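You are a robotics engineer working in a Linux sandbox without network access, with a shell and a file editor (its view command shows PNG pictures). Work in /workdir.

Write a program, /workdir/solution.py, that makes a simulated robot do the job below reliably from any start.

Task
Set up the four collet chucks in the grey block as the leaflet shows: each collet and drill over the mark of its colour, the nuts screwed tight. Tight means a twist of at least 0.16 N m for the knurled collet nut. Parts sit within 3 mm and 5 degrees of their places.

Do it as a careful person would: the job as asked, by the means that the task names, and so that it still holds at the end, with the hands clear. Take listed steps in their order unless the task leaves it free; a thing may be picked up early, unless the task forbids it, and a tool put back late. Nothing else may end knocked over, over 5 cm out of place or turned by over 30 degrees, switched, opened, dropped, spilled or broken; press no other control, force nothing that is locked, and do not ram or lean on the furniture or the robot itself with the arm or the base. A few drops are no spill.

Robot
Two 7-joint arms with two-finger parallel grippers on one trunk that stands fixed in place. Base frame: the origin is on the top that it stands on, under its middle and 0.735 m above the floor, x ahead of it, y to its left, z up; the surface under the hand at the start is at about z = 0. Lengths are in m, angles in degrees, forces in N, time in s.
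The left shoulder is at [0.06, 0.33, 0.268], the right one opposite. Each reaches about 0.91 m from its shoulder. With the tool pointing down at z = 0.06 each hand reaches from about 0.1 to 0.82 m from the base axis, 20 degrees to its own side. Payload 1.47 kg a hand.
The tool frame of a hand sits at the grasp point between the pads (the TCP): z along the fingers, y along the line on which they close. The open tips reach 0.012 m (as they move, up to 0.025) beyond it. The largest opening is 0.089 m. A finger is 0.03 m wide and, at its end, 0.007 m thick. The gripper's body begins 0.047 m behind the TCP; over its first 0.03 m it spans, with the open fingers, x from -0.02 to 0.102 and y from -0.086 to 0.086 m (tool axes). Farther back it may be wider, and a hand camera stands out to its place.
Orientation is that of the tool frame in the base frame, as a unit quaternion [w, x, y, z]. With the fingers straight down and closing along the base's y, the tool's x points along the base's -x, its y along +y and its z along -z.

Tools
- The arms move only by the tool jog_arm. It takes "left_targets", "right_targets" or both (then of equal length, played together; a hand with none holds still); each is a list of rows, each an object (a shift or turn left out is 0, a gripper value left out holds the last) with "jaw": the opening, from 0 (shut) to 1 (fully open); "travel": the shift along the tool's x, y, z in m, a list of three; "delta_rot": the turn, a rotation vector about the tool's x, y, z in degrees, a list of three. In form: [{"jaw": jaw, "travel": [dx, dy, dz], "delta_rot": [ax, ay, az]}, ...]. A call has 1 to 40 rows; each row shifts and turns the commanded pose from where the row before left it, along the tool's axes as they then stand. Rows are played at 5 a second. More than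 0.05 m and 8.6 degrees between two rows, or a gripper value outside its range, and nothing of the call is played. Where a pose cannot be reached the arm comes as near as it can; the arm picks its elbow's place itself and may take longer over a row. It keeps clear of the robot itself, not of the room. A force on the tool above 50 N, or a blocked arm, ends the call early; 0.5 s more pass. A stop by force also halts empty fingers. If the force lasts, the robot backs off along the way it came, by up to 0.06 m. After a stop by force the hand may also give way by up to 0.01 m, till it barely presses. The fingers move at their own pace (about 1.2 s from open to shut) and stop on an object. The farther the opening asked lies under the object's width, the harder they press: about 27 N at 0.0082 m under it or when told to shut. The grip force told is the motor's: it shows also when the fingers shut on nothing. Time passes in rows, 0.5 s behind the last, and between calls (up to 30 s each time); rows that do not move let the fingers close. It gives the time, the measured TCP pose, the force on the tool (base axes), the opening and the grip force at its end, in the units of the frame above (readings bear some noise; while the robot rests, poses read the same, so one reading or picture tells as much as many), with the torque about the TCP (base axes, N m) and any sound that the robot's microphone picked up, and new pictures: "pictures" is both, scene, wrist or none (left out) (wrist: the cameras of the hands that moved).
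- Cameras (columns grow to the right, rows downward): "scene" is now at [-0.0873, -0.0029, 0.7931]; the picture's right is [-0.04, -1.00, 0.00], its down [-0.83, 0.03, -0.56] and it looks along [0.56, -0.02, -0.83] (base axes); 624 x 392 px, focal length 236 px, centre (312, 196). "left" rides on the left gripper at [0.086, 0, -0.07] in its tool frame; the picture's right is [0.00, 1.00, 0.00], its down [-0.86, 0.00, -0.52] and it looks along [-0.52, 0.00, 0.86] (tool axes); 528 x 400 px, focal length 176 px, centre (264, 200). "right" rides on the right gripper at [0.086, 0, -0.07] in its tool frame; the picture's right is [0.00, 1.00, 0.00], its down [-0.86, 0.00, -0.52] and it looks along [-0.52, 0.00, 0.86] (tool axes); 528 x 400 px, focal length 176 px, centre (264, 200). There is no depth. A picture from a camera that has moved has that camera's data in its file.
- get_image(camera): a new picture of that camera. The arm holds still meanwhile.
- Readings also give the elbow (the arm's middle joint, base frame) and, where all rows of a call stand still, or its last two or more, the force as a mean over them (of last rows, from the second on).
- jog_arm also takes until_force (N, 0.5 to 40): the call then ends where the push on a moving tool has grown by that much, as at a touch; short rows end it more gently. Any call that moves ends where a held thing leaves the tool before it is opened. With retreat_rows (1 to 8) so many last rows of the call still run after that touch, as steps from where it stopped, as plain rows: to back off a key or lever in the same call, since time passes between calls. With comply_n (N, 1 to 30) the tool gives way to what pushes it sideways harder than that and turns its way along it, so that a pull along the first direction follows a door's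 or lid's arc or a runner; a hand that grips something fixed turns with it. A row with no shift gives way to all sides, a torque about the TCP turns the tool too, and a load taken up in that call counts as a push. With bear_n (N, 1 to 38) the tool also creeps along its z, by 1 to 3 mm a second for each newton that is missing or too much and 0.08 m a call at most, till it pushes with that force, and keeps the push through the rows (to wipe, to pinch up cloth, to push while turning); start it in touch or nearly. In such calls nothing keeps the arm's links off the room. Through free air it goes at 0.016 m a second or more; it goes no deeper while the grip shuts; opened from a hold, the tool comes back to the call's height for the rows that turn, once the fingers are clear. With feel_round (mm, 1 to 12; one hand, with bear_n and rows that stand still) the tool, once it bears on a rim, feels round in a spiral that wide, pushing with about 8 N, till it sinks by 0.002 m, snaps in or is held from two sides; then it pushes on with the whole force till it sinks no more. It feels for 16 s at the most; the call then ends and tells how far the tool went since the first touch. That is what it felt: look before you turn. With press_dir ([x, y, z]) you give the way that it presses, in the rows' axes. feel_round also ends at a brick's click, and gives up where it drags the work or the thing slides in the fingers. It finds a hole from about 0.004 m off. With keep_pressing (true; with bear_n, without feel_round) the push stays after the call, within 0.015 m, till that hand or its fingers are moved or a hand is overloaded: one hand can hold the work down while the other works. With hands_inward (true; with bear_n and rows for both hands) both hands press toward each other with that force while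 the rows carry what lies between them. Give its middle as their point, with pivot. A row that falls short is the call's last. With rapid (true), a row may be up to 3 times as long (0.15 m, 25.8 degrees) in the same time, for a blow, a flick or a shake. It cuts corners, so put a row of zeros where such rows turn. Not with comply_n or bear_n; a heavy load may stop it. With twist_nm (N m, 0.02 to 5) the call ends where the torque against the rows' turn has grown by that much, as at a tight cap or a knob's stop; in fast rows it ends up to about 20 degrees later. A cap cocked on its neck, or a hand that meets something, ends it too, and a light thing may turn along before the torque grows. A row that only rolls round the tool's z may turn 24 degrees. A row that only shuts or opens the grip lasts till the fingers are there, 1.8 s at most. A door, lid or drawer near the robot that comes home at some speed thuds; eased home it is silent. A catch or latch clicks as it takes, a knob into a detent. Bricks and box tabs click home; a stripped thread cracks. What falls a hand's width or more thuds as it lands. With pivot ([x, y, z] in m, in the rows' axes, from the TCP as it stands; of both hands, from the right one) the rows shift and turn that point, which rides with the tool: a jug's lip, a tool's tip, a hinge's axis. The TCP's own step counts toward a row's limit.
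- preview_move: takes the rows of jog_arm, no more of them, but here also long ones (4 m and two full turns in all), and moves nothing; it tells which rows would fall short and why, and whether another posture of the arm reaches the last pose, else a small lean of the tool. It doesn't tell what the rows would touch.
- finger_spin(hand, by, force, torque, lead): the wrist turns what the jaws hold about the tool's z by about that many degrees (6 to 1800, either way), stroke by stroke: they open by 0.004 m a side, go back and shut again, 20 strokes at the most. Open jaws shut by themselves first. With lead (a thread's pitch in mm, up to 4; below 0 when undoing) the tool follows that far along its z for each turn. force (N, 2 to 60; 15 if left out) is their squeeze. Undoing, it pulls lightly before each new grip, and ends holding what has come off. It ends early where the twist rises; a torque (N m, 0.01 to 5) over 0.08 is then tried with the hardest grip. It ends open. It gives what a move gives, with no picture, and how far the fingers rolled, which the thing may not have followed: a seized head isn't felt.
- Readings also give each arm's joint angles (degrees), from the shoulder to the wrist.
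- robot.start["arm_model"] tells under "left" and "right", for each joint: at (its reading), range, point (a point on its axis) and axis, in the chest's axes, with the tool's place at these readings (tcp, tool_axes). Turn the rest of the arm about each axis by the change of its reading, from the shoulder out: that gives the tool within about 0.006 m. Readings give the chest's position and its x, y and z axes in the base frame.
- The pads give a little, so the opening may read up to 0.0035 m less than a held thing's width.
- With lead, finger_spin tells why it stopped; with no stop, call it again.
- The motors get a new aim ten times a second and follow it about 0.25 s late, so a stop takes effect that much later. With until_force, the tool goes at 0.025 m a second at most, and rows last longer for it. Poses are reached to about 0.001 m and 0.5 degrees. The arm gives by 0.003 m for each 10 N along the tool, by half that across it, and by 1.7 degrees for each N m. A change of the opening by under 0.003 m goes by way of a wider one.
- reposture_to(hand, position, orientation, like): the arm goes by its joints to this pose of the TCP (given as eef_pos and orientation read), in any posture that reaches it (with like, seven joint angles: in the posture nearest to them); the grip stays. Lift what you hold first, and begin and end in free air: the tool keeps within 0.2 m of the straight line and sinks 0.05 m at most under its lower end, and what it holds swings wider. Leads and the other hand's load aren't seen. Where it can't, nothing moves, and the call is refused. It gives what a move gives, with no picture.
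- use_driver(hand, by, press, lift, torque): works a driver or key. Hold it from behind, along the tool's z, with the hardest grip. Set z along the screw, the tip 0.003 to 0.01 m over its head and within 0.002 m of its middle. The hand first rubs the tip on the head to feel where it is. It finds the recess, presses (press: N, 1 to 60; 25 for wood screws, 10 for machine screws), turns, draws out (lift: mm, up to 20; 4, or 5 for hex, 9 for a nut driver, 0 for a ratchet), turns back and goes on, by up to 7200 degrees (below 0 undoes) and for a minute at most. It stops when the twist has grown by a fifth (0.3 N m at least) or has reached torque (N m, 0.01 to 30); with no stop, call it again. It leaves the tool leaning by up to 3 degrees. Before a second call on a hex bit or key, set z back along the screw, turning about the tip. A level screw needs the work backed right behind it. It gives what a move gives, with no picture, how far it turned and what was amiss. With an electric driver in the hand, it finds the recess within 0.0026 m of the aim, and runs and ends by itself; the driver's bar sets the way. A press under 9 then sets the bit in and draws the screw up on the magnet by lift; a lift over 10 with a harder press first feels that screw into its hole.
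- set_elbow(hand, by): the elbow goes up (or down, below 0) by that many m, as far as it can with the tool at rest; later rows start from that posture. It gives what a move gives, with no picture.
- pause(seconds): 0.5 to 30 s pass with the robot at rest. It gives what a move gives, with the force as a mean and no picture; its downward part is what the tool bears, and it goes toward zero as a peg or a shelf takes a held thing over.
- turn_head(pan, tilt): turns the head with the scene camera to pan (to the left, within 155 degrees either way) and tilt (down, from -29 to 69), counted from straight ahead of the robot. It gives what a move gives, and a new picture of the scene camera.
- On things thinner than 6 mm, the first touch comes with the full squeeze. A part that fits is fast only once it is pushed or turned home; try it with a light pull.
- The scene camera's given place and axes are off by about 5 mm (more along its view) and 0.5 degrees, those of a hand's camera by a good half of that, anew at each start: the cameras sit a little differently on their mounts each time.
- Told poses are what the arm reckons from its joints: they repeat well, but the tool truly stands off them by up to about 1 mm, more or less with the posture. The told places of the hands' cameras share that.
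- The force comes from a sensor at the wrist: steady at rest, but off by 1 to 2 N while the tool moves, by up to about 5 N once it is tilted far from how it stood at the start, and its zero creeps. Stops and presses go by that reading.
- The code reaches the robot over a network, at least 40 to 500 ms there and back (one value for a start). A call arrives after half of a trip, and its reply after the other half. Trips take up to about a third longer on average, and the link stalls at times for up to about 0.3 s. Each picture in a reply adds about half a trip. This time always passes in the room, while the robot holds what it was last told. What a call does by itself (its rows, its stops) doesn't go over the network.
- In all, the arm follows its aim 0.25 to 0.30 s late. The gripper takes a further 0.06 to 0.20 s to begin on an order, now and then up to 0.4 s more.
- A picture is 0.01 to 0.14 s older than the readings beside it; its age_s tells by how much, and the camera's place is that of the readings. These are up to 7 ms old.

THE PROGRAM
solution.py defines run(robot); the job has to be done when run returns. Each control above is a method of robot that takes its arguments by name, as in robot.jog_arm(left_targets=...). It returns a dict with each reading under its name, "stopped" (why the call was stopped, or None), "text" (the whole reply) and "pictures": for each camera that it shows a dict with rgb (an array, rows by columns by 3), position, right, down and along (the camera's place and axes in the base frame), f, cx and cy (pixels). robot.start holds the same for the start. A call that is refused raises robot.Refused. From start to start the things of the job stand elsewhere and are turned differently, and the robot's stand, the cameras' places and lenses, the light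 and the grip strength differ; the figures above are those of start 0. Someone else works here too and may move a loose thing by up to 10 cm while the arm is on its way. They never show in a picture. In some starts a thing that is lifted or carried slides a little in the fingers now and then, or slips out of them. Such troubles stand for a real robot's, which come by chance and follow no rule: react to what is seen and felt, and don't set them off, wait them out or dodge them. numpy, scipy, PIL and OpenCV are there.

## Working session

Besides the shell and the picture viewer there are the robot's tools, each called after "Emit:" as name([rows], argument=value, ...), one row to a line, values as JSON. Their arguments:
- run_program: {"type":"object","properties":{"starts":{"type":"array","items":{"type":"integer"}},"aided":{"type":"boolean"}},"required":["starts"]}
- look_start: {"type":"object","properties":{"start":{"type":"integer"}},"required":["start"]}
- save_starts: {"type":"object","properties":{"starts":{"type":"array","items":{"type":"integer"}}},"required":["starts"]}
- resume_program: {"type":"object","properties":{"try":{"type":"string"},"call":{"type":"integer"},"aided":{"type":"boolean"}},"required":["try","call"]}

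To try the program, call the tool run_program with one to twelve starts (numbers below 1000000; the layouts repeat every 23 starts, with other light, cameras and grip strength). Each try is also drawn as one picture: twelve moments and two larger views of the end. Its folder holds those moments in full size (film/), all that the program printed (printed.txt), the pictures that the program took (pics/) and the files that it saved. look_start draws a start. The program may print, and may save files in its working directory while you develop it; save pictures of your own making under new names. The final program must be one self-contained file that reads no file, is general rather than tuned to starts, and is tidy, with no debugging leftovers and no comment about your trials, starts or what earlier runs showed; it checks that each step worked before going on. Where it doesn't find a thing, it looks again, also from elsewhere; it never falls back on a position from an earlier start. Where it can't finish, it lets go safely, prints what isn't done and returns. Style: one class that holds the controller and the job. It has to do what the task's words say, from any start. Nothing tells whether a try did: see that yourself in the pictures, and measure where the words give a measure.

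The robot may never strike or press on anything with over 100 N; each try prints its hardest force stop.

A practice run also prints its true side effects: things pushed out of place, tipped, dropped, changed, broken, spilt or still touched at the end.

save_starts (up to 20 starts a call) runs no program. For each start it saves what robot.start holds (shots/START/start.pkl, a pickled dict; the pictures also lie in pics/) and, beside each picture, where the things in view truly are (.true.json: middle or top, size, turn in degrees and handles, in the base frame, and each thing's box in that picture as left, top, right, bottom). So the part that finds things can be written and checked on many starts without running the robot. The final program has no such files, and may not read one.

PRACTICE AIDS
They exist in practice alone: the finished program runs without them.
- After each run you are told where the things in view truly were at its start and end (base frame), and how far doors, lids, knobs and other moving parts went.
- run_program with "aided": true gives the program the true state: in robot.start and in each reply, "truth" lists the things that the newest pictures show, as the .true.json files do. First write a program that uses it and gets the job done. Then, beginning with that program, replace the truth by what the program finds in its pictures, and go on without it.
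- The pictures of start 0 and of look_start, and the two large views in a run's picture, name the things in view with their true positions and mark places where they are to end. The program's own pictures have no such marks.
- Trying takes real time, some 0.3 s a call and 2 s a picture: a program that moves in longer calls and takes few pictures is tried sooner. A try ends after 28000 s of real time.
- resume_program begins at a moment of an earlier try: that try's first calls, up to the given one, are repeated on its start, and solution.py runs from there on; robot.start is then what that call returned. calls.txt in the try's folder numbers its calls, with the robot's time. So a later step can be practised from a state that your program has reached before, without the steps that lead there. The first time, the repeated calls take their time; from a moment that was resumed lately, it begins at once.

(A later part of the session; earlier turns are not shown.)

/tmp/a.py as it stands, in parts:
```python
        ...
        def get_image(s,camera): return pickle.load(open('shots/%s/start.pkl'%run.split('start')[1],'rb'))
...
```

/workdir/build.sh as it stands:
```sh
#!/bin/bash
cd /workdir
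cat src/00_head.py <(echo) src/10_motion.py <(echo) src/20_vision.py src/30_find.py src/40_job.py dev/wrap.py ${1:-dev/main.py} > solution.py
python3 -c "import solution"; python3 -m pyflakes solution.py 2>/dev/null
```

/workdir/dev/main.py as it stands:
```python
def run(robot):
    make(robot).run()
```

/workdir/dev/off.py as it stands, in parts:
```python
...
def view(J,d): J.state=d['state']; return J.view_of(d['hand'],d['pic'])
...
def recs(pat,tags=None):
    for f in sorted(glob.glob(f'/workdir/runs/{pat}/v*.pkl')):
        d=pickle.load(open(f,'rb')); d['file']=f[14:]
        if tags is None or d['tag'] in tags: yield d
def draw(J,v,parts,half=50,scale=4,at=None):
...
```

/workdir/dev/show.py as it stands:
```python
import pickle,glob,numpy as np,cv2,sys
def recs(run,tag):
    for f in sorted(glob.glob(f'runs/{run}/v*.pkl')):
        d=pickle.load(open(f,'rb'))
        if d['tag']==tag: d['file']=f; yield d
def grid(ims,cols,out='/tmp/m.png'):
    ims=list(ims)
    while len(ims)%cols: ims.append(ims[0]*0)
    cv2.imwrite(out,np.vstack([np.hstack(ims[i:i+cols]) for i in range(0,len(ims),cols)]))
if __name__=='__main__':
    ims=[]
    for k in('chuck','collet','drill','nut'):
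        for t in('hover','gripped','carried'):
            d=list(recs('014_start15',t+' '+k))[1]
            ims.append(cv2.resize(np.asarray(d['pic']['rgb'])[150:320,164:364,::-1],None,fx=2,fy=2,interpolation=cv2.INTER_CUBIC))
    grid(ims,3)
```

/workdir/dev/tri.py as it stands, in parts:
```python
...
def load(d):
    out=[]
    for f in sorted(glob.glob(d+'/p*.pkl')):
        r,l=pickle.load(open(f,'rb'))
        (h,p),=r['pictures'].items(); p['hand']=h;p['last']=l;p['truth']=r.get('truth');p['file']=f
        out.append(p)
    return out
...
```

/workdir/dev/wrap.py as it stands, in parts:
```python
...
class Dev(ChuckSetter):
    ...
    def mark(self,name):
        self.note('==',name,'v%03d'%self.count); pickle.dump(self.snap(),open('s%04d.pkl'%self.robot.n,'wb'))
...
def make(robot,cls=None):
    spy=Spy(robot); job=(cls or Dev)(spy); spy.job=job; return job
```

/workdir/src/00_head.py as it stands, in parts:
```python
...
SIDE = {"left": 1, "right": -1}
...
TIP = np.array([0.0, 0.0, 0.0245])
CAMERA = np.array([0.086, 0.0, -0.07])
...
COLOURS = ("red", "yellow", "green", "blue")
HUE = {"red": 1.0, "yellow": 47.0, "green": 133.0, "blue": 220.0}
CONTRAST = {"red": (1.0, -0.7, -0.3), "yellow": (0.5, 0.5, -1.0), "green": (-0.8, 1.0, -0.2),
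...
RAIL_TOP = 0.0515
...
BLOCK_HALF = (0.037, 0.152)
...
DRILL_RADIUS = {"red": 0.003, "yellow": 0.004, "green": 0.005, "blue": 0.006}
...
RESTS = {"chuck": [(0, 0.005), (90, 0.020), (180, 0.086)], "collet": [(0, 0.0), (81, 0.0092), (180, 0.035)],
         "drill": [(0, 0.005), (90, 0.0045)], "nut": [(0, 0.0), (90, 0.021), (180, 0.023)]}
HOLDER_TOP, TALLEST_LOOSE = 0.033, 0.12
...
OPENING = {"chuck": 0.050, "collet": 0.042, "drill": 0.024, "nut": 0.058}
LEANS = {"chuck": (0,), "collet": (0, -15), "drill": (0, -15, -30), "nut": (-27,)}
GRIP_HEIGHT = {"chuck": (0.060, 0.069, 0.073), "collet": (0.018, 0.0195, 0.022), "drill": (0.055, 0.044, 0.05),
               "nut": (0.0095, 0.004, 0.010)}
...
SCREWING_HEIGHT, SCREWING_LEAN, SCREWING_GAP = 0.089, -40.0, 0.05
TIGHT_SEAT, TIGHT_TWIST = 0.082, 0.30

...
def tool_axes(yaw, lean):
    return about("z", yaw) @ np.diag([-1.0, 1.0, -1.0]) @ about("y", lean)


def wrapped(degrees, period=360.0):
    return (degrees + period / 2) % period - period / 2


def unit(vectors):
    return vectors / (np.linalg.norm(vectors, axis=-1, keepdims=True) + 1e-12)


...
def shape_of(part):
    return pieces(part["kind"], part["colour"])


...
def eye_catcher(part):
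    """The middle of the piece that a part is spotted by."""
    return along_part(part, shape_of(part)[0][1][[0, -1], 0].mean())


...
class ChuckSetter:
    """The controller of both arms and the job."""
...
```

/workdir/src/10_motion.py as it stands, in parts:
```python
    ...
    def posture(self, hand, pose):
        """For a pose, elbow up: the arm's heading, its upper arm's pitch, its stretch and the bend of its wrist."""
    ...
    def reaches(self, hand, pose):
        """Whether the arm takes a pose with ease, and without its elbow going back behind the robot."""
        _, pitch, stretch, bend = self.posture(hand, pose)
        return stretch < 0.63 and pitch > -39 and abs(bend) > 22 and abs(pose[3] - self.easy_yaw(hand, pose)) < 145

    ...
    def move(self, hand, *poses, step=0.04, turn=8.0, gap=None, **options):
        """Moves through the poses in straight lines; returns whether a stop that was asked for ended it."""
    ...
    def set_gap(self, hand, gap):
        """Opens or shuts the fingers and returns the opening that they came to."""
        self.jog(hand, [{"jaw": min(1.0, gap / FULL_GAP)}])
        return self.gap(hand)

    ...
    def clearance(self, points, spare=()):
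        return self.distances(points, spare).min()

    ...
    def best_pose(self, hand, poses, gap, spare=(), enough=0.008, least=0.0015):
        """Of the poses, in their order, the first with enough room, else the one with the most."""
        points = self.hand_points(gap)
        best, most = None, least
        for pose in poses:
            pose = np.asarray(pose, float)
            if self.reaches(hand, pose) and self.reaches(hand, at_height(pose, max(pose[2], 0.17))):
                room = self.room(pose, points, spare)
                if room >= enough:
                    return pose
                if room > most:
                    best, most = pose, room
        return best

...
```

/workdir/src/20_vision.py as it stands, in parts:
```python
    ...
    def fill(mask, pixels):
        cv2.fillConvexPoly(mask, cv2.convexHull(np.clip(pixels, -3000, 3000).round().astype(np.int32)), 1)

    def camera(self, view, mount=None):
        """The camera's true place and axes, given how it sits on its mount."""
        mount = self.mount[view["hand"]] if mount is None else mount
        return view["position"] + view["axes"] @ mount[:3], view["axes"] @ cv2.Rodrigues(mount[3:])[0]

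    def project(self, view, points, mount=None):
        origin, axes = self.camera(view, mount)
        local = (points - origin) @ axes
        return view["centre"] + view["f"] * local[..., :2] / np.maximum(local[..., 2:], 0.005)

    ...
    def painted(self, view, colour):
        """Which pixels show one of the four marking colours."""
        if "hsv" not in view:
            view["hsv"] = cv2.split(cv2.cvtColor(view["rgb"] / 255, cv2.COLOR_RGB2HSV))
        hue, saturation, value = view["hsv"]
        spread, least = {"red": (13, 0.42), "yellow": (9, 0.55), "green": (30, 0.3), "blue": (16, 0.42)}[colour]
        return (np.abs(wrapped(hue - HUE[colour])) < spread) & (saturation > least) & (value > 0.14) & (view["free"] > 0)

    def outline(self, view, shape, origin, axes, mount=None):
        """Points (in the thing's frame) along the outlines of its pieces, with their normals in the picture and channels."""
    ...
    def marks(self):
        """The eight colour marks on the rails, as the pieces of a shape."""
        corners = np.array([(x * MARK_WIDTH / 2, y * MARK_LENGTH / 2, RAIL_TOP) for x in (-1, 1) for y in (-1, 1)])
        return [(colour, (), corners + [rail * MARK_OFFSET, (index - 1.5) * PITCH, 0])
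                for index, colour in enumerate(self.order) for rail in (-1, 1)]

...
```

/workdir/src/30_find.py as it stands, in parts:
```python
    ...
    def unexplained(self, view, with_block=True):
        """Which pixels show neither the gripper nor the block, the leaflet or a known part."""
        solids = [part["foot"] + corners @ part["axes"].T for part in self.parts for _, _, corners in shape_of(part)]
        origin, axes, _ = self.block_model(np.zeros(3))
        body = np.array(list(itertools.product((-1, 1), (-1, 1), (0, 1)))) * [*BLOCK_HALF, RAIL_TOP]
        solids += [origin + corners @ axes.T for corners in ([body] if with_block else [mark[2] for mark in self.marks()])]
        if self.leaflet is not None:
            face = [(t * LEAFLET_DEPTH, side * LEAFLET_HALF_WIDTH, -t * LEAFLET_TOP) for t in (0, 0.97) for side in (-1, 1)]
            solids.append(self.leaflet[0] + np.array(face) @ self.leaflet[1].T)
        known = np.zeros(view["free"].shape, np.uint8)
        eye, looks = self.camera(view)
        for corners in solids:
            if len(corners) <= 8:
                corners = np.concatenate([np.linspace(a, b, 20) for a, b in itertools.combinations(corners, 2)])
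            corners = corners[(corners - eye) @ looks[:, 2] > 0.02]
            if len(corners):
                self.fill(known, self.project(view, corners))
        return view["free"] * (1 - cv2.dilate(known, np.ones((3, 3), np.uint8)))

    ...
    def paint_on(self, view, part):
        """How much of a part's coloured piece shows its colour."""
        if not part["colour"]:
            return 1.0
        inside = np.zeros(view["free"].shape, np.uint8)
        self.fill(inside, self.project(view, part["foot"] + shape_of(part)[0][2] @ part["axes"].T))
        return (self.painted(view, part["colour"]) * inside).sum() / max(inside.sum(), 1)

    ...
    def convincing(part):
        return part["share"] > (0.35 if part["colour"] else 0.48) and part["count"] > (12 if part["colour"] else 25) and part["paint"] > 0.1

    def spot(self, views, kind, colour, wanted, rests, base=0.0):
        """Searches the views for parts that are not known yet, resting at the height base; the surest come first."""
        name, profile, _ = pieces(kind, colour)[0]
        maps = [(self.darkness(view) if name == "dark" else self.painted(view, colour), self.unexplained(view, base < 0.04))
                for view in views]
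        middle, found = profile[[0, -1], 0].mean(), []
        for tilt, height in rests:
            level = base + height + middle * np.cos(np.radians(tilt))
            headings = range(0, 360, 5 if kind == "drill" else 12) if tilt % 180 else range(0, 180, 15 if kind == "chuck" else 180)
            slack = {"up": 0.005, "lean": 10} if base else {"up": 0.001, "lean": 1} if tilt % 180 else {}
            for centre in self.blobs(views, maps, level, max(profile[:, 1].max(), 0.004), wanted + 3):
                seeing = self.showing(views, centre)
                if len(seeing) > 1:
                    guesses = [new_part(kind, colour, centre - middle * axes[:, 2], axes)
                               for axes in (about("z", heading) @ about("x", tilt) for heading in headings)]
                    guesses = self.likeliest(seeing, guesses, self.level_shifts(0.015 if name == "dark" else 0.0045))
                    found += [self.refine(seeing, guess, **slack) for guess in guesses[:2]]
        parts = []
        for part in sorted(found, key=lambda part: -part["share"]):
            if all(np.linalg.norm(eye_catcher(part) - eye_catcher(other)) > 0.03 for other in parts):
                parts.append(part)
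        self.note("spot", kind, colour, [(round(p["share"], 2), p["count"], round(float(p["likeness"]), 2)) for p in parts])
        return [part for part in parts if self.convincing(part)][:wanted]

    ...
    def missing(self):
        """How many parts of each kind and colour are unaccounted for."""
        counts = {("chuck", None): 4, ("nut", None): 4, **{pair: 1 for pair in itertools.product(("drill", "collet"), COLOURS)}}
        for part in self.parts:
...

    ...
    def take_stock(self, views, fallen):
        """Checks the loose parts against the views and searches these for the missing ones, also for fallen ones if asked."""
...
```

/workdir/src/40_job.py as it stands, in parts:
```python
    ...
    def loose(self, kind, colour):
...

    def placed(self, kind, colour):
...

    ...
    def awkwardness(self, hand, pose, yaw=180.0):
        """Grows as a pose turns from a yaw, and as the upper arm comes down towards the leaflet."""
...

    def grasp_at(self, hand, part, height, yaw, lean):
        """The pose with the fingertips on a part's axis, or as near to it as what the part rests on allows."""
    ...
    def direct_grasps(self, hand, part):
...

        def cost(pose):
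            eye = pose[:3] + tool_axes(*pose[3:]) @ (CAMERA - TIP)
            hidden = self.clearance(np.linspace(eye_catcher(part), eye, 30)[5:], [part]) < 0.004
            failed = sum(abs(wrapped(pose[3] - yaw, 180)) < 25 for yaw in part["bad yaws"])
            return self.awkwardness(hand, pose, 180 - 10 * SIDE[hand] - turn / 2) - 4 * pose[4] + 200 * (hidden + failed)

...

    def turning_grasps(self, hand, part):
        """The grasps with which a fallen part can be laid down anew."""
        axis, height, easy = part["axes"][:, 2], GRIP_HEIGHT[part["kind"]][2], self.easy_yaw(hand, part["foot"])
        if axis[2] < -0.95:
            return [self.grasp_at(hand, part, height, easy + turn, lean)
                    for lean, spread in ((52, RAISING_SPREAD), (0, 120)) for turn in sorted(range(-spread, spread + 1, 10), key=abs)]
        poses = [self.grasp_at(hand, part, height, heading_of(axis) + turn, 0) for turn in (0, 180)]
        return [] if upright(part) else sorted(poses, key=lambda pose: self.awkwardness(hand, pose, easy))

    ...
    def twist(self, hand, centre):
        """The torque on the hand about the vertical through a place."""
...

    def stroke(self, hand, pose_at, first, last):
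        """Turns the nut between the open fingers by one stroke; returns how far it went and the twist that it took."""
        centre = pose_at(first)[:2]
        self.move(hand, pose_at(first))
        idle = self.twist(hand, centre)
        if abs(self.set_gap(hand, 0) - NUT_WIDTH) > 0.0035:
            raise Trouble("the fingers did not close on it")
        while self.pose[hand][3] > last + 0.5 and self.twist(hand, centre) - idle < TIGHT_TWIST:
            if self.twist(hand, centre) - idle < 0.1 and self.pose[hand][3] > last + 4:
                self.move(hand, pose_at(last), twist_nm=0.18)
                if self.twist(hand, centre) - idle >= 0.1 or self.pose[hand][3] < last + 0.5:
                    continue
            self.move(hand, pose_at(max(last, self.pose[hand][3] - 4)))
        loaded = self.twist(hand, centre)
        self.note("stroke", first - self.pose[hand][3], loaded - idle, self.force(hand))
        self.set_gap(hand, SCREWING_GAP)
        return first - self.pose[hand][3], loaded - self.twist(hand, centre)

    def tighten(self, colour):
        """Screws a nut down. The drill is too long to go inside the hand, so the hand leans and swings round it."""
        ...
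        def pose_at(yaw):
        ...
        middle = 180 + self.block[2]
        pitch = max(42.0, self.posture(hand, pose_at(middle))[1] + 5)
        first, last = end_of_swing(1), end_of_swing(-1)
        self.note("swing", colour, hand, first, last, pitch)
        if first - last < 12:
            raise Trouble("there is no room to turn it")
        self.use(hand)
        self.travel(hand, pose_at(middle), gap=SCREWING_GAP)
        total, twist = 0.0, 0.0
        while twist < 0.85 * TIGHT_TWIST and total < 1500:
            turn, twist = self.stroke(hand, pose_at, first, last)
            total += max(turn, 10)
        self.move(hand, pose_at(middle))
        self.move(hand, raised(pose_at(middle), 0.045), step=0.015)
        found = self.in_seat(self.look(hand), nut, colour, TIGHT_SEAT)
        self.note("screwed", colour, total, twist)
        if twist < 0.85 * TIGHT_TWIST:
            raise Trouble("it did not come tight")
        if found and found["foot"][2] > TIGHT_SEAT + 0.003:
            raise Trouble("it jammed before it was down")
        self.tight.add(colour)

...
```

```bash
cd /workdir/runs; grep -v -E "stroke|spot|sight" 018_start0/log.txt | cut -c1-170 | sed -n '1,32p'; grep -E "swing|screwed" 018_*/log.txt | cut -c1-120;  grep -B3 -A1 -E "seat nut" 018_start8/log.txt | tail -22 | cut -c1-120
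```

```text
  21   37.4 calibrated left [409.5, 39.96] -0.17 [3.34, 2.09, -5.5] [0.23, -0.04, 0.04] 1.0 1629
  53   78.2 calibrated right [410.06, 40.03] 0.04 [-1.16, 1.47, -0.71] [-0.24, 0.06, -0.15] 0.99 1655
  64   91.4 stock 13.17 {} []
  64   91.4 == bring chuck blue from [ 462. -208.    5.] v023
  74  119.7 picked right [462.34, -207.17, 64.79, 210.0, 0.0] 30.7 [17.0, -1.3, 0.0, 135.9, 0.0, 45.4, -13.1]
  76  124.2 held chuck 0.79 0.04 0.41 0.9
  78  131.6 lowered chuck blue [0.0, 0.0] 0.0 5.42 [-0.7, -2.6, 1.6]
  81  135.1 seat chuck blue [410.16, 152.89, 5.11] 0.73 128.0 1.0
  81  135.1 true err [0.2, -0.1, -0.0] tilt 0 yaw 90.0
  81  135.1 == bring chuck green from [ 389. -240.    5.] v027
  91  151.4 picked right [388.77, -239.51, 64.85, 180.0, 0.0] 31.2 [14.7, -16.6, 0.8, 151.6, 0.1, 44.8, 15.6]
  94  156.9 held chuck -0.22 0.39 0.06 0.91
  96  164.5 lowered chuck green [0.0, 0.0] 0.0 5.49 [0.2, 0.0, -1.9]
  99  167.3 seat chuck green [410.08, 77.64, 5.12] 0.86 148.0 1.0
  99  167.3 true err [0.1, -0.4, -0.0] tilt 0 yaw 89.0
  99  167.3 == bring chuck yellow from [ 495. -284.    5.] v031
 108  181.9 picked right [496.07, -284.27, 64.64, 150.0, 0.0] 31.7 [10.4, 1.9, -4.5, 132.3, 0.3, 45.6, 35.5]
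 111  187.2 held chuck 0.43 -0.37 1.77 0.84
 113  194.5 lowered chuck yellow [0.0, 0.0] 0.0 5.57 [-1.8, -1.5, 3.5]
 116  197.7 seat chuck yellow [410.29, 2.25, 5.22] 0.86 145.0 1.0
 116  197.7 true err [0.3, 0.2, -0.0] tilt 0 yaw -89.0
 116  197.7 == bring chuck red from [ 423. -316.    5.] v035
 125  212.3 picked right [422.41, -316.53, 64.86, 160.0, 0.0] 31.7 [2.9, -12.1, -0.8, 147.4, -0.1, 44.6, 22.1]
 127  215.5 held chuck 0.4 -0.22 1.34 0.86
 129  223.1 lowered chuck red [0.0, 0.0] 0.0 5.82 [0.4, 0.0, -2.3]
 132  225.8 seat chuck red [409.93, -72.37, 5.06] 0.88 148.0 1.0
 132  225.8 true err [-0.1, -0.4, -0.0] tilt 0 yaw -89.0
 132  225.8 == bring collet red from [476. 220.   0.] v039
 145  249.1 picked left [475.59, 220.17, 18.06, 170.0, 0.0] 25.6 [13.3, 6.1, 1.5, 136.3, -0.4, 37.6, 5.1]
 148  254.5 held collet -0.58 0.55 0.0 0.88
 150  259.9 lowered collet red [0.0, 0.0] 0.0 74.88 [-0.2, -0.3, 0.3]
 153  262.9 seat collet red [409.1, -72.5, 70.15] 1.0 59.0 0.85
018_start0/log.txt: 362  634.7 swing red right 201.04 111.04 42.0
018_start0/log.txt: 422  772.5 screwed red 1089.57 0.46
018_start0/log.txt: 422  772.5 swing yellow right 195.04 158.04 44.72
018_start0/log.txt: 551 1001.6 screwed yellow 1086.68 0.29
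018_start0/log.txt: 551 1001.6 swing green left 199.04 159.04 42.0
018_start0/log.txt: 677 1224.8 screwed green 1098.98 0.27
018_start0/log.txt: 677 1224.8 swing blue left 249.04 160.04 42.0
018_start0/log.txt: 737 1366.6 screwed blue 1088.39 0.29
018_start14/log.txt: 428  650.7 swing red right 201.06 111.06 42.0
018_start14/log.txt: 488  779.0 screwed red 1103.11 0.5
018_start14/log.txt: 488  779.0 swing yellow right 195.06 158.06 44.85
018_start14/log.txt: 624  997.8 screwed yellow 1129.08 0.42
018_start14/log.txt: 624  997.8 swing green left 249.06 159.06 42.0
018_start14/log.txt: 689 1138.5 screwed green 1102.7 0.43
018_start7/log.txt: 450  753.6 swing red right 201.07 111.07 42.0
018_start7/log.txt: 507  871.4 screwed red 1080.0 0.5
018_start7/log.txt: 507  871.4 swing yellow right 249.07 159.07 42.0
018_start7/log.txt: 563  991.0 screwed yellow 1080.0 0.51
018_start7/log.txt: 563  991.0 swing blue left 249.07 111.07 42.0
018_start7/log.txt: 635 1136.2 screwed blue 1110.46 0.58
018_start8/log.txt: 407  758.5 swing red right 200.77 110.77 42.0
018_start8/log.txt: 463  894.2 screwed red 1080.0 0.26
018_start8/log.txt: 463  894.2 swing yellow right 194.77 158.77 44.66
018_start8/log.txt: 601 1150.5 screwed yellow 1112.12 0.49
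018_start8/log.txt: 601 1150.5 swing green left 199.77 158.77 42.0
018_start8/log.txt: 721 1385.1 screwed green 1087.25 0.61
018_start8/log.txt: 721 1385.1 swing blue left 248.77 159.77 42.0
018_start8/log.txt: 782 1534.7 screwed blue 1096.74 0.64
 454  876.0 stroke 90.0 0.07 [0.6, 0.1, 1.0]
 459  888.4 stroke 90.0 0.32 [1.0, -0.6, 0.9]
 463  894.2 seat nut red [410.4, -74.1, 80.96] 0.61 54.0 1.0
 463  894.2 screwed red 1080.0 0.26
--
 582 1121.2 stroke 36.0 0.0 [0.0, 0.6, 1.2]
 587 1131.2 stroke 36.0 0.22 [-0.4, -1.1, 4.0]
 597 1145.1 stroke 32.12 0.47 [3.3, 2.2, 1.2]
 601 1150.5 seat nut yellow [410.47, 1.24, 81.15] 0.47 51.0 1.0
 601 1150.5 screwed yellow 1112.12 0.49
--
 707 1362.9 stroke 41.0 -0.11 [-2.3, -0.6, 0.3]
 711 1370.9 stroke 41.0 -0.02 [-1.0, -1.8, 0.1]
 717 1380.6 stroke 21.25 0.51 [-1.7, 2.6, 0.5]
 721 1385.1 seat nut green [411.14, 78.11, 86.57] 0.39 42.0 1.0
 721 1385.1 screwed green 1087.25 0.61
--
 768 1506.9 stroke 89.0 -0.09 [-0.4, 0.5, 0.1]
 772 1517.7 stroke 89.0 -0.01 [-3.5, 0.4, 0.0]
 778 1529.0 stroke 28.74 0.69 [-5.3, 1.4, 3.0]
 782 1534.7 seat nut blue [410.78, 153.26, 81.45] 0.58 60.0 1.0
 782 1534.7 screwed blue 1096.74 0.64
```

```bash
cd /workdir/runs; for s in 0 7 8 14; do grep -B2 "TROUBLE.*no longer" 018_start$s/log.txt | head -7 | cut -c1-150; done; grep -h lowered 018_*/log.txt | awk '{print $4,$6,$7,$8,$9}' | tr '\n' ';'
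```

```text
 257  442.3 == bring drill blue from [360. 317.   5.] v067
 261  447.8 sight drill blue [-0.15, -0.6, -0.0] 0.69 42.0 0.08 err [0.1, 0.5, -0.1] tilt 0 yaw 116.0
 261  447.8 TROUBLE <run_path>.Trouble: it is no longer where it was seen ['set_all', 'bring', 'bring', 'pick', 'pick', 'come_round']
 245  357.0 == bring drill red from [371. 187.   5.] v075
 251  363.9 sight drill red [-0.19, 0.4, -0.0] 0.65 30.0 0.08 err [0.1, 0.7, -0.0] tilt 0 yaw 89.0
 251  363.9 TROUBLE <run_path>.Trouble: it is no longer where it was seen ['set_all', 'bring', 'bring', 'pick', 'pick', 'come_round']
 201  376.6 == bring drill red from [253. 342.   5.] v055
 206  384.1 sight drill red [3.04, -2.58, -0.0] 0.32 6.0 0.0
 206  384.1 TROUBLE <run_path>.Trouble: it is no longer where it was seen ['set_all', 'bring', 'bring', 'pick', 'pick', 'come_round']
--
 217  398.8 == bring drill red from [253. 342.   5.] v060
 221  405.8 sight drill red [3.46, -1.99, -0.0] 0.38 6.0 0.0
 221  405.8 TROUBLE <run_path>.Trouble: it is no longer where it was seen ['set_all', 'bring', 'bring', 'pick', 'pick', 'come_round']
 260  413.2 == bring drill blue from [343. 365.   5.] v068
 264  418.2 sight drill blue [-0.26, -0.04, -0.0] 0.65 42.0 0.06 err [0.2, 0.2, -0.0] tilt 0 yaw 104.0
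 264  418.2 TROUBLE <run_path>.Trouble: it is no longer where it was seen ['set_all', 'bring', 'bring', 'pick', 'pick', 'come_round']
--
 275  429.9 == bring drill blue from [343. 365.   5.] v073
 279  435.7 sight drill blue [0.22, -0.01, -0.0] 0.62 41.0 0.08 err [-0.0, 0.4, -0.0] tilt 0 yaw 104.0
 279  435.7 TROUBLE <run_path>.Trouble: it is no longer where it was seen ['set_all', 'bring', 'bring', 'pick', 'pick', 'come_round']
chuck [0.0, 0.0] 0.0 5.42;chuck [0.0, 0.0] 0.0 5.49;chuck [0.0, 0.0] 0.0 5.57;chuck [0.0, 0.0] 0.0 5.82;collet [0.0, 0.0] 0.0 74.88;collet [0.0, 0.0] 0.0 74.67;collet [0.0, 0.0] 0.0 74.63;collet [0.0, 0.0] 0.0 74.46;drill [0.0, 0.0] 0.0 69.98;drill [0.0, 0.0] 0.0 70.05;drill [0.0, 0.0] 0.0 69.9;drill [0.0, 0.0] 0.0 69.91;nut [0.0, 0.0] 0.0 86.01;nut [0.0, 0.0] 0.0 86.67;nut [0.0, 0.0] 0.0 86.18;nut [0.0, 0.0] 0.0 85.89;chuck [0.0, 0.0] 0.0 6.02;chuck [0.0, 0.0] 0.0 5.86;chuck [0.0, 0.0] 0.0 5.63;chuck [0.0, 0.0] 0.0 10.3;chuck [0.0, 0.0] 2.5 6.5;collet [0.0, 0.0] 0.0 74.17;collet [0.0, 0.0] 0.0 74.1;collet [0.0, 0.0] 0.0 74.6;collet [0.0, 0.0] 0.0 74.39;drill [0.0, 0.0] 0.0 69.77;drill [0.0, 0.0] 0.0 69.75;drill [0.0, 0.0] 0.0 69.9;nut [0.0, 0.0] 0.0 86.21;nut [0.0, 0.0] 0.0 86.29;nut [0.0, 0.0] 0.0 85.96;chuck [0.0, 0.0] 0.0 6.68;chuck [0.0, 0.0] 0.0 5.59;chuck [0.0, 0.0] 0.0 5.96;collet [0.0, 0.0] 0.0 74.75;collet [0.0, 0.0] 0.0 73.97;collet [0.0, 0.0] 0.0 74.11;drill [0.0, 0.0] 0.0 69.11;drill [0.0, 0.0] 0.0 69.94;drill [0.0, 0.0] 0.0 69.67;nut [0.0, 0.0] 0.0 85.92;nut [0.0, 0.0] 0.0 86.13;nut [0.0, 0.0] 0.0 86.41;chuck [0.0, 0.0] 0.0 5.47;chuck [0.0, 0.0] 0.0 5.51;chuck [0.0, 0.0] 0.0 5.73;chuck [0.0, 0.0] 0.0 5.67;collet [0.0, 0.0] 0.0 73.18;collet [0.0, 0.0] 0.0 73.52;collet [0.0, 0.0] 0.0 73.46;collet [0.0, 0.0] 0.0 73.59;drill [0.0, 0.0]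 0.0 69.83;drill [0.0, 0.0] 0.0 69.73;drill [0.0, 0.0] 0.0 69.98;drill [0.0, 0.0] 0.0 69.37;nut [0.0, 0.0] 0.0 86.29;nut [0.0, 0.0] 0.0 86.39;nut [0.0, 0.0] 0.0 86.24;nut [0.0, 0.0] 0.0 86.59;
```

```bash
cd /workdir; cat >> dev/off.py <<'E'
def job2(d):
    J=ChuckSetter.__new__(ChuckSetter); J.__dict__.update(d['self']); J.state=d['state']; return J
def rec(run,n): 
    d=pickle.load(open('/workdir/runs/%s/v%03d.pkl'%(run,n),'rb')); J=job2(d); return d,J,view(J,d)
E
cat > /tmp/d.py <<'E'
exec(open('/workdir/dev/off.py').read())
ims=[]
for run,n,c in(('018_start0',68,'blue'),('018_start7',76,'red'),('018_start8',56,'red'),('018_start14',69,'blue')):
    d,J,v=rec(run,n); p=J.loose('drill',c)[0]
    ims.append(draw(J,v,[p],half=40,scale=4)); q=J.project(v,eye_catcher(p)+DRILL_RADIUS[c]*unit((J.camera(v)[0]-p['foot'])*[1,1,0])).round().astype(int); print(J.pose['left'],v['rgb'][q[1],q[0]])
cv2.imwrite('/tmp/m.png',np.hstack(ims))
E
python3 /tmp/d.py; grep -B2 "TROUBLE.*no room" runs/018_start7/log.txt | tail -22 | cut -c1-250 | grep -v TROUBLE; ls runs/018_start0/s*.pkl | tail -2
```

```text
[  0.36   0.32   0.13 170.     0.  ] [43.05 55.78 98.57]
[  0.37   0.19   0.11 130.     0.  ] [71.27 19.11  4.6 ]
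[  0.25   0.34   0.12 250.   -30.  ] [61.08 65.   68.79]
[  0.34   0.37   0.13 170.     0.  ] [42.37 47.74 81.04]
 189  269.3 == bring chuck green from [ 320. -381.    5.] v063
--
 299  463.5 true err [-0.0, 0.2, -0.0] tilt 0 yaw 100.0
 299  463.5 == bring drill blue from [451.  95.  47.] v088
--
 344  557.4 true err [0.7, 0.2, -0.0] tilt 0 yaw -3.0
 344  557.4 == bring nut yellow from [466. -84.  -0.] v100
--
 363  584.6 stock 12.09 {('chuck', None): 1} [('drill', 'green', [456.0, 24.0, 56.0], [-0.01, -1.0, -0.01])]
 363  584.6 == bring nut yellow from [467. -84.  -0.] v104
--
 381  624.2 stock 9.74 {('chuck', None): 1} [('drill', 'green', [457.0, 15.0, 56.0], [-0.0, -1.0, -0.01])]
 381  624.2 == bring nut yellow from [467. -84.  -0.] v108
--
 399  659.5 stock 10.12 {('chuck', None): 1} [('drill', 'green', [457.0, 10.0, 56.0], [-0.0, -1.0, -0.01])]
 399  659.5 == bring nut yellow from [467. -84.  -0.] v112
runs/018_start0/s0551.pkl
runs/018_start0/s0677.pkl
```

View /tmp/m.png

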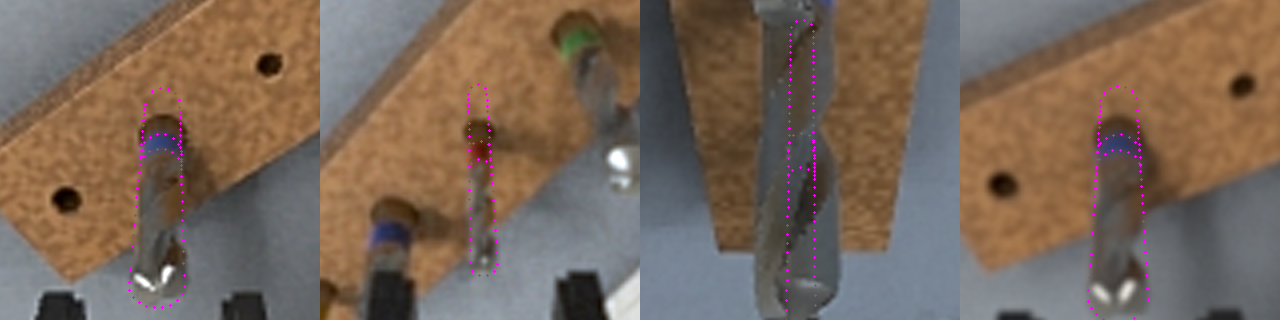

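```bash
cd /workdir; cat > /tmp/e.py <<'E'
exec(open('/workdir/dev/off.py').read())
import json
J=ChuckSetter.__new__(ChuckSetter)
for s in range(23):
    T={}
    for f in glob.glob(f'/workdir/shots/{s}/pics/*.true.json')+glob.glob(f'/workdir/shots/{s+23}/pics/*.true.json')+glob.glob(f'/workdir/shots/{s+46}/pics/*.true.json'):
        for t in json.load(open(f))['things']: T[(t['name'],tuple(np.round(t['centre'],2)))]=t
    D=[t for t in T.values() if t['name'].endswith('drill')]; C=[t for t in T.values() if t['name'].endswith('chuck')]
    o=''
    if D:
        t=min(D,key=lambda t:t['centre'][0]); o='%d drill %s row %d'%(len(D),t['centre'][:2],t['yaw'])+str([round(J.posture('left',np.array([*t['centre'][:2],.19,180,l]))[1]) for l in(0,-15,-30)])
    t=min(C,key=lambda t:t['centre'][0]); print(s,o,'chuck',t['centre'][:2],round(J.posture('right',np.array([*t['centre'][:2],.17,180,0]))[1]))
E
python3 /tmp/e.py
```

```text
0 4 drill [0.343, 0.351] row 116[-37, -22, -7] chuck [0.389, -0.24] -23
1 4 drill [0.32, 0.438] row 106[-38, -23, -9] chuck [0.426, -0.236] -15
2 4 drill [0.284, 0.415] row 101[-49, -32, -17] chuck [0.368, -0.306] -30
3 4 drill [0.364, 0.44] row 97[-28, -14, -1] chuck [0.428, -0.26] -16
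4 4 drill [0.336, 0.409] row 112[-37, -21, -7] chuck [0.41, -0.285] -21
5 4 drill [0.327, 0.341] row 61[-41, -25, -10] chuck [0.394, -0.203] -20
6 3 drill [0.274, 0.315] row 78[-56, -37, -20] chuck [0.334, -0.316] -39
7 4 drill [0.37, 0.149] row 89[-21, -8, 5] chuck [0.319, -0.381] -41
8 4 drill [0.24, 0.306] row 71[-66, -45, -28] chuck [0.451, -0.196] -9
9 4 drill [0.353, 0.157] row 84[-25, -12, 1] chuck [0.339, -0.339] -37
10 4 drill [0.322, 0.262] row 86[-41, -25, -10] chuck [0.365, -0.28] -30
11 4 drill [0.366, 0.373] row 97[-31, -17, -2] chuck [0.417, -0.192] -14
12 3 drill [0.314, 0.306] row 84[-45, -28, -12] chuck [0.375, -0.265] -27
13 4 drill [0.371, 0.252] row 86[-29, -15, 0] chuck [0.38, -0.324] -28
14 4 drill [0.334, 0.402] row 104[-38, -22, -7] chuck [0.447, -0.247] -12
15 4 drill [0.35, 0.142] row 82[-23, -11, 2] chuck [0.334, -0.383] -37
16 4 drill [0.327, 0.297] row 62[-41, -25, -10] chuck [0.428, -0.25] -16
17 4 drill [0.331, 0.243] row 68[-37, -22, -8] chuck [0.376, -0.264] -27
18 4 drill [0.319, 0.393] row 95[-42, -26, -11] chuck [0.378, -0.243] -26
19 4 drill [0.34, 0.263] row 79[-36, -21, -7] chuck [0.438, -0.192] -11
20 4 drill [0.289, 0.412] row 98[-48, -31, -16] chuck [0.388, -0.317] -26
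21 4 drill [0.338, 0.098] row 76[-20, -9, 3] chuck [0.419, -0.365] -19
22 4 drill [0.297, 0.412] row 114[-46, -29, -14] chuck [0.333, -0.265] -37
```

```bash
cd /workdir; python3 - <<'E'
s=open('src/10_motion.py').read()
s=s.replace("pitch > -39","pitch > -43").replace("max(pose[2], 0.17)","max(pose[2], 0.18)")
open('src/10_motion.py','w').write(s)

s=open('src/00_head.py').read()
s=s.replace('LEANS = {"chuck": (0,),','LEANS = {"chuck": (0, -12),')
open('src/00_head.py','w').write(s)

s=open('src/40_job.py').read()
a=s.index("        def cost(pose):"); b=s.index("    def turning_grasps")
s=s[:a]+'''        def hidden(pose):
            eye = pose[:3] + tool_axes(*pose[3:]) @ (CAMERA - TIP)
            return self.clearance(np.linspace(eye_catcher(part), eye, 40)[7:], [part]) < 0.005

        poses = [self.grasp_at(hand, part, GRIP_HEIGHT[kind][0], yaw, lean) for yaw in range(0, 360, 10) for lean in LEANS[kind]]
        poses = [pose for pose in poses if not hidden(pose)] or poses
        poses = [pose for pose in poses if all(abs(wrapped(pose[3] - yaw, 180)) > 25 for yaw in part["bad yaws"])] or poses
        return sorted(poses, key=lambda pose: self.awkwardness(hand, pose, 180 - 10 * SIDE[hand] - turn / 2) - 4 * pose[4])

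'''+s[b:]
s=s.replace("def stroke(self, hand, pose_at, first, last):","def stroke(self, hand, pose_at, first, last, pace):").replace("self.move(hand, pose_at(last), twist_nm=0.18)","self.move(hand, pose_at(last), turn=pace, twist_nm=0.18)")
s=s.replace("self.stroke(hand, pose_at, first, last)","self.stroke(hand, pose_at, first, last, 8 if total + first - last < THREAD_TURN else 4)")
open('src/40_job.py','w').write(s)
s=open('src/00_head.py').read()
s=s.replace("TIGHT_SEAT, TIGHT_TWIST = 0.082, 0.30","THREAD_TURN, TIGHT_SEAT, TIGHT_TWIST = 1020.0, 0.082, 0.34")
open('src/00_head.py','w').write(s)

s=open('src/20_vision.py').read()
s=s.replace('''{"red": (13, 0.42), "yellow": (9, 0.55), "green": (30, 0.3), "blue": (16, 0.42)}''','''{"red": (14, 0.42), "yellow": (10, 0.55), "green": (45, 0.3), "blue": (24, 0.36)}''')
open('src/20_vision.py','w').write(s)
s=open('src/00_head.py').read()
s=s.replace('"yellow": 47.0, "green": 133.0, "blue": 220.0','"yellow": 46.0, "green": 120.0, "blue": 230.0')
open('src/00_head.py','w').write(s)

s=open('src/30_find.py').read()
s=s.replace('''        self.fill(inside, self.project(view, part["foot"] + shape_of(part)[0][2] @ part["axes"].T))
''','''        at, _, _ = self.outline(view, shape_of(part)[:1], part["foot"], part["axes"])
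        cv2.fillPoly(inside, [self.project(view, part["foot"] + at @ part["axes"].T).round().astype(np.int32)], 1)
''')
open('src/30_find.py','w').write(s)
E
cat > /tmp/f.py <<'E'
exec(open('/workdir/dev/off.py').read())
for run in sys.argv[1:]:
    D=list(recs(run,['look_down']))[:12]; J=job2(D[-1]); V=[view(J,d) for d in D]; J.note=lambda *a:None
    J.take_stock(V,False); print(run,J.missing(),' '.join('%s %.2f/%d/%.2f'%(p['kind'][:3],p['share'],p['count'],p['paint']) for p in J.parts))
    # false positives: hide all colour parts by keeping them known
    J.note=lambda *a:print('  ',base,a[1:]) if a[3] and a[3][0][0]>.3 else None
    for base,w in((0,slice(3)),(HOLDER_TOP,slice(3)),(RAIL_TOP-.003,slice(3))):
        for k,c in[('chuck',None),('nut',None)]+[(k,c) for k in('collet','drill') for c in COLOURS]:
            J.note=lambda *a:None
            for p in J.spot(V,k,c,1,RESTS[k][w],base): print('  FALSE',base,k,c,eye_catcher(p)*1000,p['axes'][:,2],'%.2f/%d/%.2f/%.2f'%(p['share'],p['count'],p['paint'],p['likeness']))
E
(python3 /tmp/f.py 018_start0 018_start7 > /tmp/o1 2>&1 &  python3 /tmp/f.py 018_start8 018_start14 > /tmp/o2 2>&1; wait); cat /tmp/o1 /tmp/o2
```

```text
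018_start0 {} chu 0.80/143/1.00 chu 0.76/125/1.00 chu 0.76/111/1.00 chu 0.75/163/1.00 nut 0.78/60/1.00 nut 0.78/59/1.00 nut 0.78/61/1.00 nut 0.68/49/1.00 dri 0.64/33/0.56 dri 0.63/38/0.82 dri 0.69/44/0.73 dri 0.72/41/0.49 col 0.96/54/0.85 col 0.93/50/0.77 col 0.94/53/0.76 col 0.97/58/0.74
  FALSE 0.048499999999999995 drill yellow [459.09   8.84  53.  ] [-0.45  0.89 -0.01] 0.37/36/0.80/0.52
018_start7 {} chu 0.84/148/1.00 chu 0.82/121/1.00 chu 0.79/119/1.00 chu 0.79/99/1.00 nut 0.83/67/1.00 nut 0.79/59/1.00 nut 0.77/55/1.00 nut 0.76/61/1.00 dri 0.72/38/0.55 dri 0.65/39/0.76 dri 0.65/42/0.55 dri 0.70/40/0.35 col 0.94/52/0.84 col 0.93/60/0.77 col 0.92/62/0.73 col 0.81/51/0.72
  FALSE 0.033 drill yellow [322.42 432.76  24.07] [-1.    0.01 -0.01] 0.70/50/0.10/0.64
  FALSE 0.048499999999999995 drill red [ 458.89 -155.77   53.38] [-0.58 -0.81 -0.02] 0.37/35/0.81/0.47
  FALSE 0.048499999999999995 drill yellow [ 459.47 -103.73   53.61] [-0.5   0.87 -0.03] 0.37/32/0.96/0.51
  FALSE 0.048499999999999995 drill green [460.91 -22.89  53.27] [-0.47  0.88  0.04] 0.37/39/0.88/0.46
018_start8 {} chu 0.86/147/1.00 chu 0.79/148/1.00 chu 0.78/137/1.00 chu 0.78/145/1.00 nut 0.73/56/1.00 nut 0.71/55/1.00 nut 0.67/55/1.00 nut 0.66/52/1.00 dri 0.79/36/0.58 dri 0.66/37/0.74 dri 0.76/40/0.53 dri 0.82/48/0.46 col 0.96/55/0.87 col 0.93/49/0.75 col 0.88/49/0.75 col 0.89/56/0.74
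  FALSE 0.048499999999999995 drill blue [455.78 147.28  57.16] [ 0. -1. -0.] 0.55/70/0.49/0.33
018_start14 {} chu 0.78/136/1.00 chu 0.75/148/1.00 chu 0.73/158/1.00 chu 0.67/104/1.00 nut 0.78/60/1.00 nut 0.76/59/1.00 nut 0.73/63/1.00 nut 0.65/51/1.00 dri 0.66/37/0.48 dri 0.63/43/0.62 dri 0.58/39/0.64 dri 0.66/41/0.35 col 0.84/60/0.84 col 0.88/47/0.77 col 0.81/51/0.76 col 0.85/59/0.76
  FALSE 0.048499999999999995 drill blue [382.42 138.24  55.93] [ 0.04 -1.    0.04] 0.65/69/0.54/0.68
```

```bash
cd /workdir; cat > /tmp/d.py <<'E'
exec(open('/workdir/dev/off.py').read())
ims=[]
for run,n in(('018_start0',7),('018_start0',4)):
    d,J,v=rec(run,n); u=J.unexplained(v,False); im=np.clip(v['rgb'][...,::-1]*1.2,0,255).astype(np.uint8).copy(); c=J.project(v,np.array([*J.block[:2],.04])).astype(int)
    im=cv2.resize(im,None,fx=3,fy=3,interpolation=cv2.INTER_CUBIC); e=cv2.Canny(cv2.resize(u*255,None,fx=3,fy=3).astype(np.uint8),50,100); im[e>0]=(255,0,255)
    y=max(c[1]*3-150,0); ims.append(im[y:y+300,300:1300])
cv2.imwrite('/tmp/m.png',np.vstack(ims))
E
python3 /tmp/d.py
```

```text
(no output)
```

View /tmp/m.png

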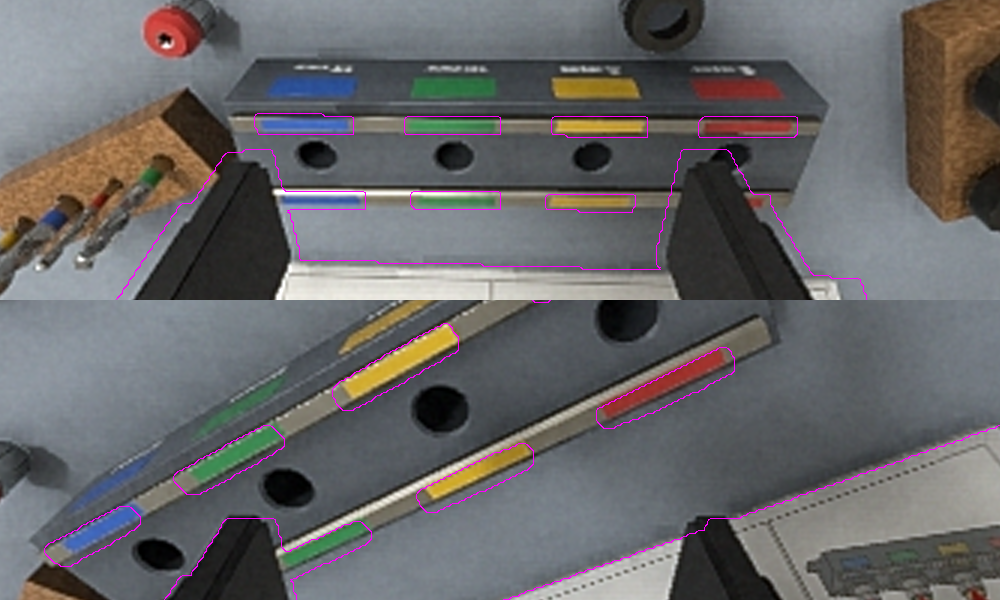

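```bash
cd /workdir; python3 - <<'E'
s=open('src/30_find.py').read()
s=s.replace('''        body = np.array(list(itertools.product((-1, 1), (-1, 1), (0, 1)))) * [*BLOCK_HALF, RAIL_TOP]
        solids += [origin + corners @ axes.T for corners in ([body] if with_block else [mark[2] for mark in self.marks()])]
''','''        eye, looks = self.camera(view)
        body = np.array(list(itertools.product((-1, 1), (-1, 1), (0, 1)))) * [*BLOCK_HALF, RAIL_TOP]
        flank = (body[4:] if eye[0] > origin[0] else body[:4]) * [1, 1, 0.8]
        solids += [origin + corners @ axes.T for corners in ([body] if with_block else [flank, *(mark[2] for mark in self.marks())])]
''').replace('''        known = np.zeros(view["free"].shape, np.uint8)
        eye, looks = self.camera(view)
''','''        known = np.zeros(view["free"].shape, np.uint8)
''').replace('''"""Which pixels show neither the gripper nor the block, the leaflet or a known part."""''','''"""Which pixels show neither the gripper nor the block (or only its marks), the leaflet or a known part."""''')
s=s.replace('''part["share"] > (0.35 if part["colour"] else 0.48) and part["count"] > (12 if part["colour"] else 25) and part["paint"] > 0.1''','''part["share"] > 0.44 and part["count"] > (12 if part["colour"] else 25) and part["paint"] > 0.15''')
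s=s.replace('''                if len(seeing) > 1:
                    guesses''','''                if len(seeing) > 1 and (not base or self.clearance(np.array([[*centre[:2], base - 0.005]])) < 0.012):
                    guesses''')
open('src/30_find.py','w').write(s)
E
cat > dev/m_torque.py <<'E'
def run(robot):
    J=make(robot); J.__dict__.update(pickle.loads(SNAP)); h='left'
    J.tighten('blue'); nut=J.placed('nut','blue'); c=nut['foot'][:2]
    P=lambda y:np.array([*c,SCREWING_HEIGHT,y,SCREWING_LEAN])
    def yaw():
        T=robot.get_image(camera=h)['truth']; return [(t['name'][-3:],t['yaw']) for t in T if np.linalg.norm(t['centre'][:2]-c)<.01 and t['name'][-3:] in('nut','uck')]
    def go(y0,d,n):
        J.move(h,P(y0),step=.01); t0=J.twist(h,c); J.set_gap(h,0); print('from',yaw())
        for i in range(1,n+1): J.move(h,P(y0+d*i)); print(d*i,round(J.twist(h,c)-t0,2),yaw() if i%2==0 else '',end='; ')
        J.set_gap(h,.05); print('after',yaw())
    J.move(h,P(180),step=.01); go(180,3,10); go(245,-6,14)
E
cat > dev/snap.py <<'E'
import sys
print('SNAP=%r'%open(sys.argv[1],'rb').read()); print(open(sys.argv[2]).read())
E
python3 dev/snap.py runs/018_start0/s0677.pkl dev/m_torque.py > /tmp/main.py; ./build.sh /tmp/main.py
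```

```text
(no output)
```

Emit:
resume_program(try="018_start0", call=677, aided=true)

```text
start 0: the program ran to its end; ended at 1420 s after 111 calls; force stops 0; side effects: none; picture: runs/019_start0/film.png
truly, at the start (base frame, m): collet chuck middle [0.496, -0.284, 0.048], turned -176.0 degrees; six millimetre collet middle [0.476, 0.22, 0.018], turned 105.0 degrees; six millimetre drill middle [0.377, 0.282, 0.05], turned 116.0 degrees; collet chuck middle [0.462, -0.207, 0.048], turned 134.0 degrees; eight millimetre collet middle [0.539, 0.255, 0.018], turned 128.0 degrees; eight millimetre drill middle [0.343, 0.351, 0.053], turned 116.0 degrees; collet chuck middle [0.422, -0.316, 0.048], turned -146.0 degrees; ten millimetre collet middle [0.537, 0.426, 0.018], turned 56.0 degrees; ten millimetre drill middle [0.394, 0.248, 0.056], turned 116.0 degrees; collet chuck middle [0.389, -0.24, 0.048], turned 79.0 degrees; twelve millimetre collet middle [0.536, 0.309, 0.018], turned 114.0 degrees; twelve millimetre drill middle [0.36, 0.317, 0.059], turned 116.0 degrees; knurled collet nut middle [0.538, -0.102, 0.012], turned 16.0 degrees; knurled collet nut middle [0.482, -0.032, 0.012], turned 26.0 degrees; knurled collet nut middle [0.543, 0.04, 0.012], turned -29.0 degrees; knurled collet nut middle [0.556, 0.148, 0.012], turned 22.0 degrees
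truly, at the end (base frame, m): collet chuck middle [0.41, 0.003, 0.049], turned -92.0 degrees; six millimetre collet middle [0.41, -0.073, 0.088], turned 113.0 degrees; six millimetre drill middle [0.41, -0.073, 0.115], turned 144.0 degrees; collet chuck middle [0.41, 0.152, 0.049], turned 88.0 degrees; eight millimetre collet middle [0.41, 0.003, 0.088], turned 158.0 degrees; eight millimetre drill middle [0.41, 0.003, 0.118], turned 134.0 degrees; collet chuck middle [0.41, -0.073, 0.049], turned -92.0 degrees; ten millimetre collet middle [0.41, 0.078, 0.088], turned 67.0 degrees; ten millimetre drill middle [0.41, 0.078, 0.121], turned 126.0 degrees; collet chuck middle [0.41, 0.078, 0.049], turned 88.0 degrees; twelve millimetre drill middle [0.41, 0.152, 0.124], turned 124.0 degrees; knurled collet nut middle [0.41, -0.073, 0.094], turned 4.0 degrees; knurled collet nut middle [0.41, 0.003, 0.094], turned 17.0 degrees; knurled collet nut middle [0.41, 0.078, 0.094], turned -99.0 degrees; knurled collet nut middle [0.41, 0.152, 0.094], turned 31.0 degrees; drill block middle [0.368, 0.299, 0.016], turned 116.0 degrees
from [('uck', 88.0), ('nut', 31.0)]
3 -0.08 ; 6 -0.25 [('uck', 92.0), ('nut', 36.0)]; 9 -0.27 ; 12 -0.31 [('uck', 92.0), ('nut', 42.0)]; 15 -0.26 ; 18 -0.21 [('uck', 92.0), ('nut', 48.0)]; 21 -0.19 ; 24 -0.15 [('uck', 92.0), ('nut', 54.0)]; 27 -0.1 ; 30 -0.09 [('uck', 92.0), ('nut', 60.0)]; after [('uck', 92.0), ('nut', 60.0)]
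from [('uck', 92.0), ('nut', 60.0)]
-6 0.09 ; -12 0.16 [('uck', 88.0), ('nut', 48.0)]; -18 0.25 ; -24 0.31 [('uck', 88.0), ('nut', 36.0)]; -30 0.32 ; -36 0.36 [('uck', 88.0), ('nut', 30.0)]; -42 0.17 ; -48 0.12 [('uck', 88.0), ('nut', 30.0)]; -54 0.58 ; -60 0.46 [('uck', 88.0), ('nut', 30.0)]; -66 0.34 ; -72 0.22 [('uck', 88.0), ('nut', 30.0)]; -78 0.1 ; -84 0.63 [('uck', 88.0), ('nut', 30.0)]; after [('uck', 88.0), ('nut', 31.0)]
```

```bash
cd /workdir; python3 - <<'E'
s=open('src/00_head.py').read()
s=s.replace("THREAD_TURN, TIGHT_SEAT, TIGHT_TWIST = 1020.0, 0.082, 0.34","THREAD_TURN, TIGHT_SEAT = 1020.0, 0.082\n# The twist to aim for, and the least that two strokes in a row must take; the task asks for 0.16 N m.\nTIGHT_TWIST, ENOUGH_TWIST = 0.30, 0.22")
open('src/00_head.py','w').write(s)
s=open('src/40_job.py').read()
s=s.replace('''        total, twist = 0.0, 0.0
        while twist < 0.85 * TIGHT_TWIST and total < 1500:''','''        total, hard_strokes = 0.0, 0
        while hard_strokes < 2 and total < 1600:''').replace('''            total += max(turn, 10)
''','''            total += max(turn, 10)
            hard_strokes = hard_strokes + 1 if twist > ENOUGH_TWIST else 0
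''').replace("        if twist < 0.85 * TIGHT_TWIST:\n","        if hard_strokes < 2:\n")
s=s.replace('''        if found and found["foot"][2] > TIGHT_SEAT + 0.003:''','''        if total < 0.8 * THREAD_TURN and not (found and found["foot"][2] < TIGHT_SEAT + 0.002):''')
open('src/40_job.py','w').write(s)
E
ls runs/018_start8/film; python3 -c "
from PIL import Image
im=Image.open('/workdir/runs/018_start8/film.png'); print(im.size); w,h=im.size; im.crop((0,int(h*.58),w,h)).resize((1100,int(1100*h*.42/w))).save('/tmp/m.png')"
```

```text
00_0s.png
01_44s.png
02_81s.png
03_153s.png
04_238s.png
05_375s.png
06_518s.png
07_720s.png
08_890s.png
09_1097s.png
10_1282s.png
11_1541s.png
(1280, 1000)
```

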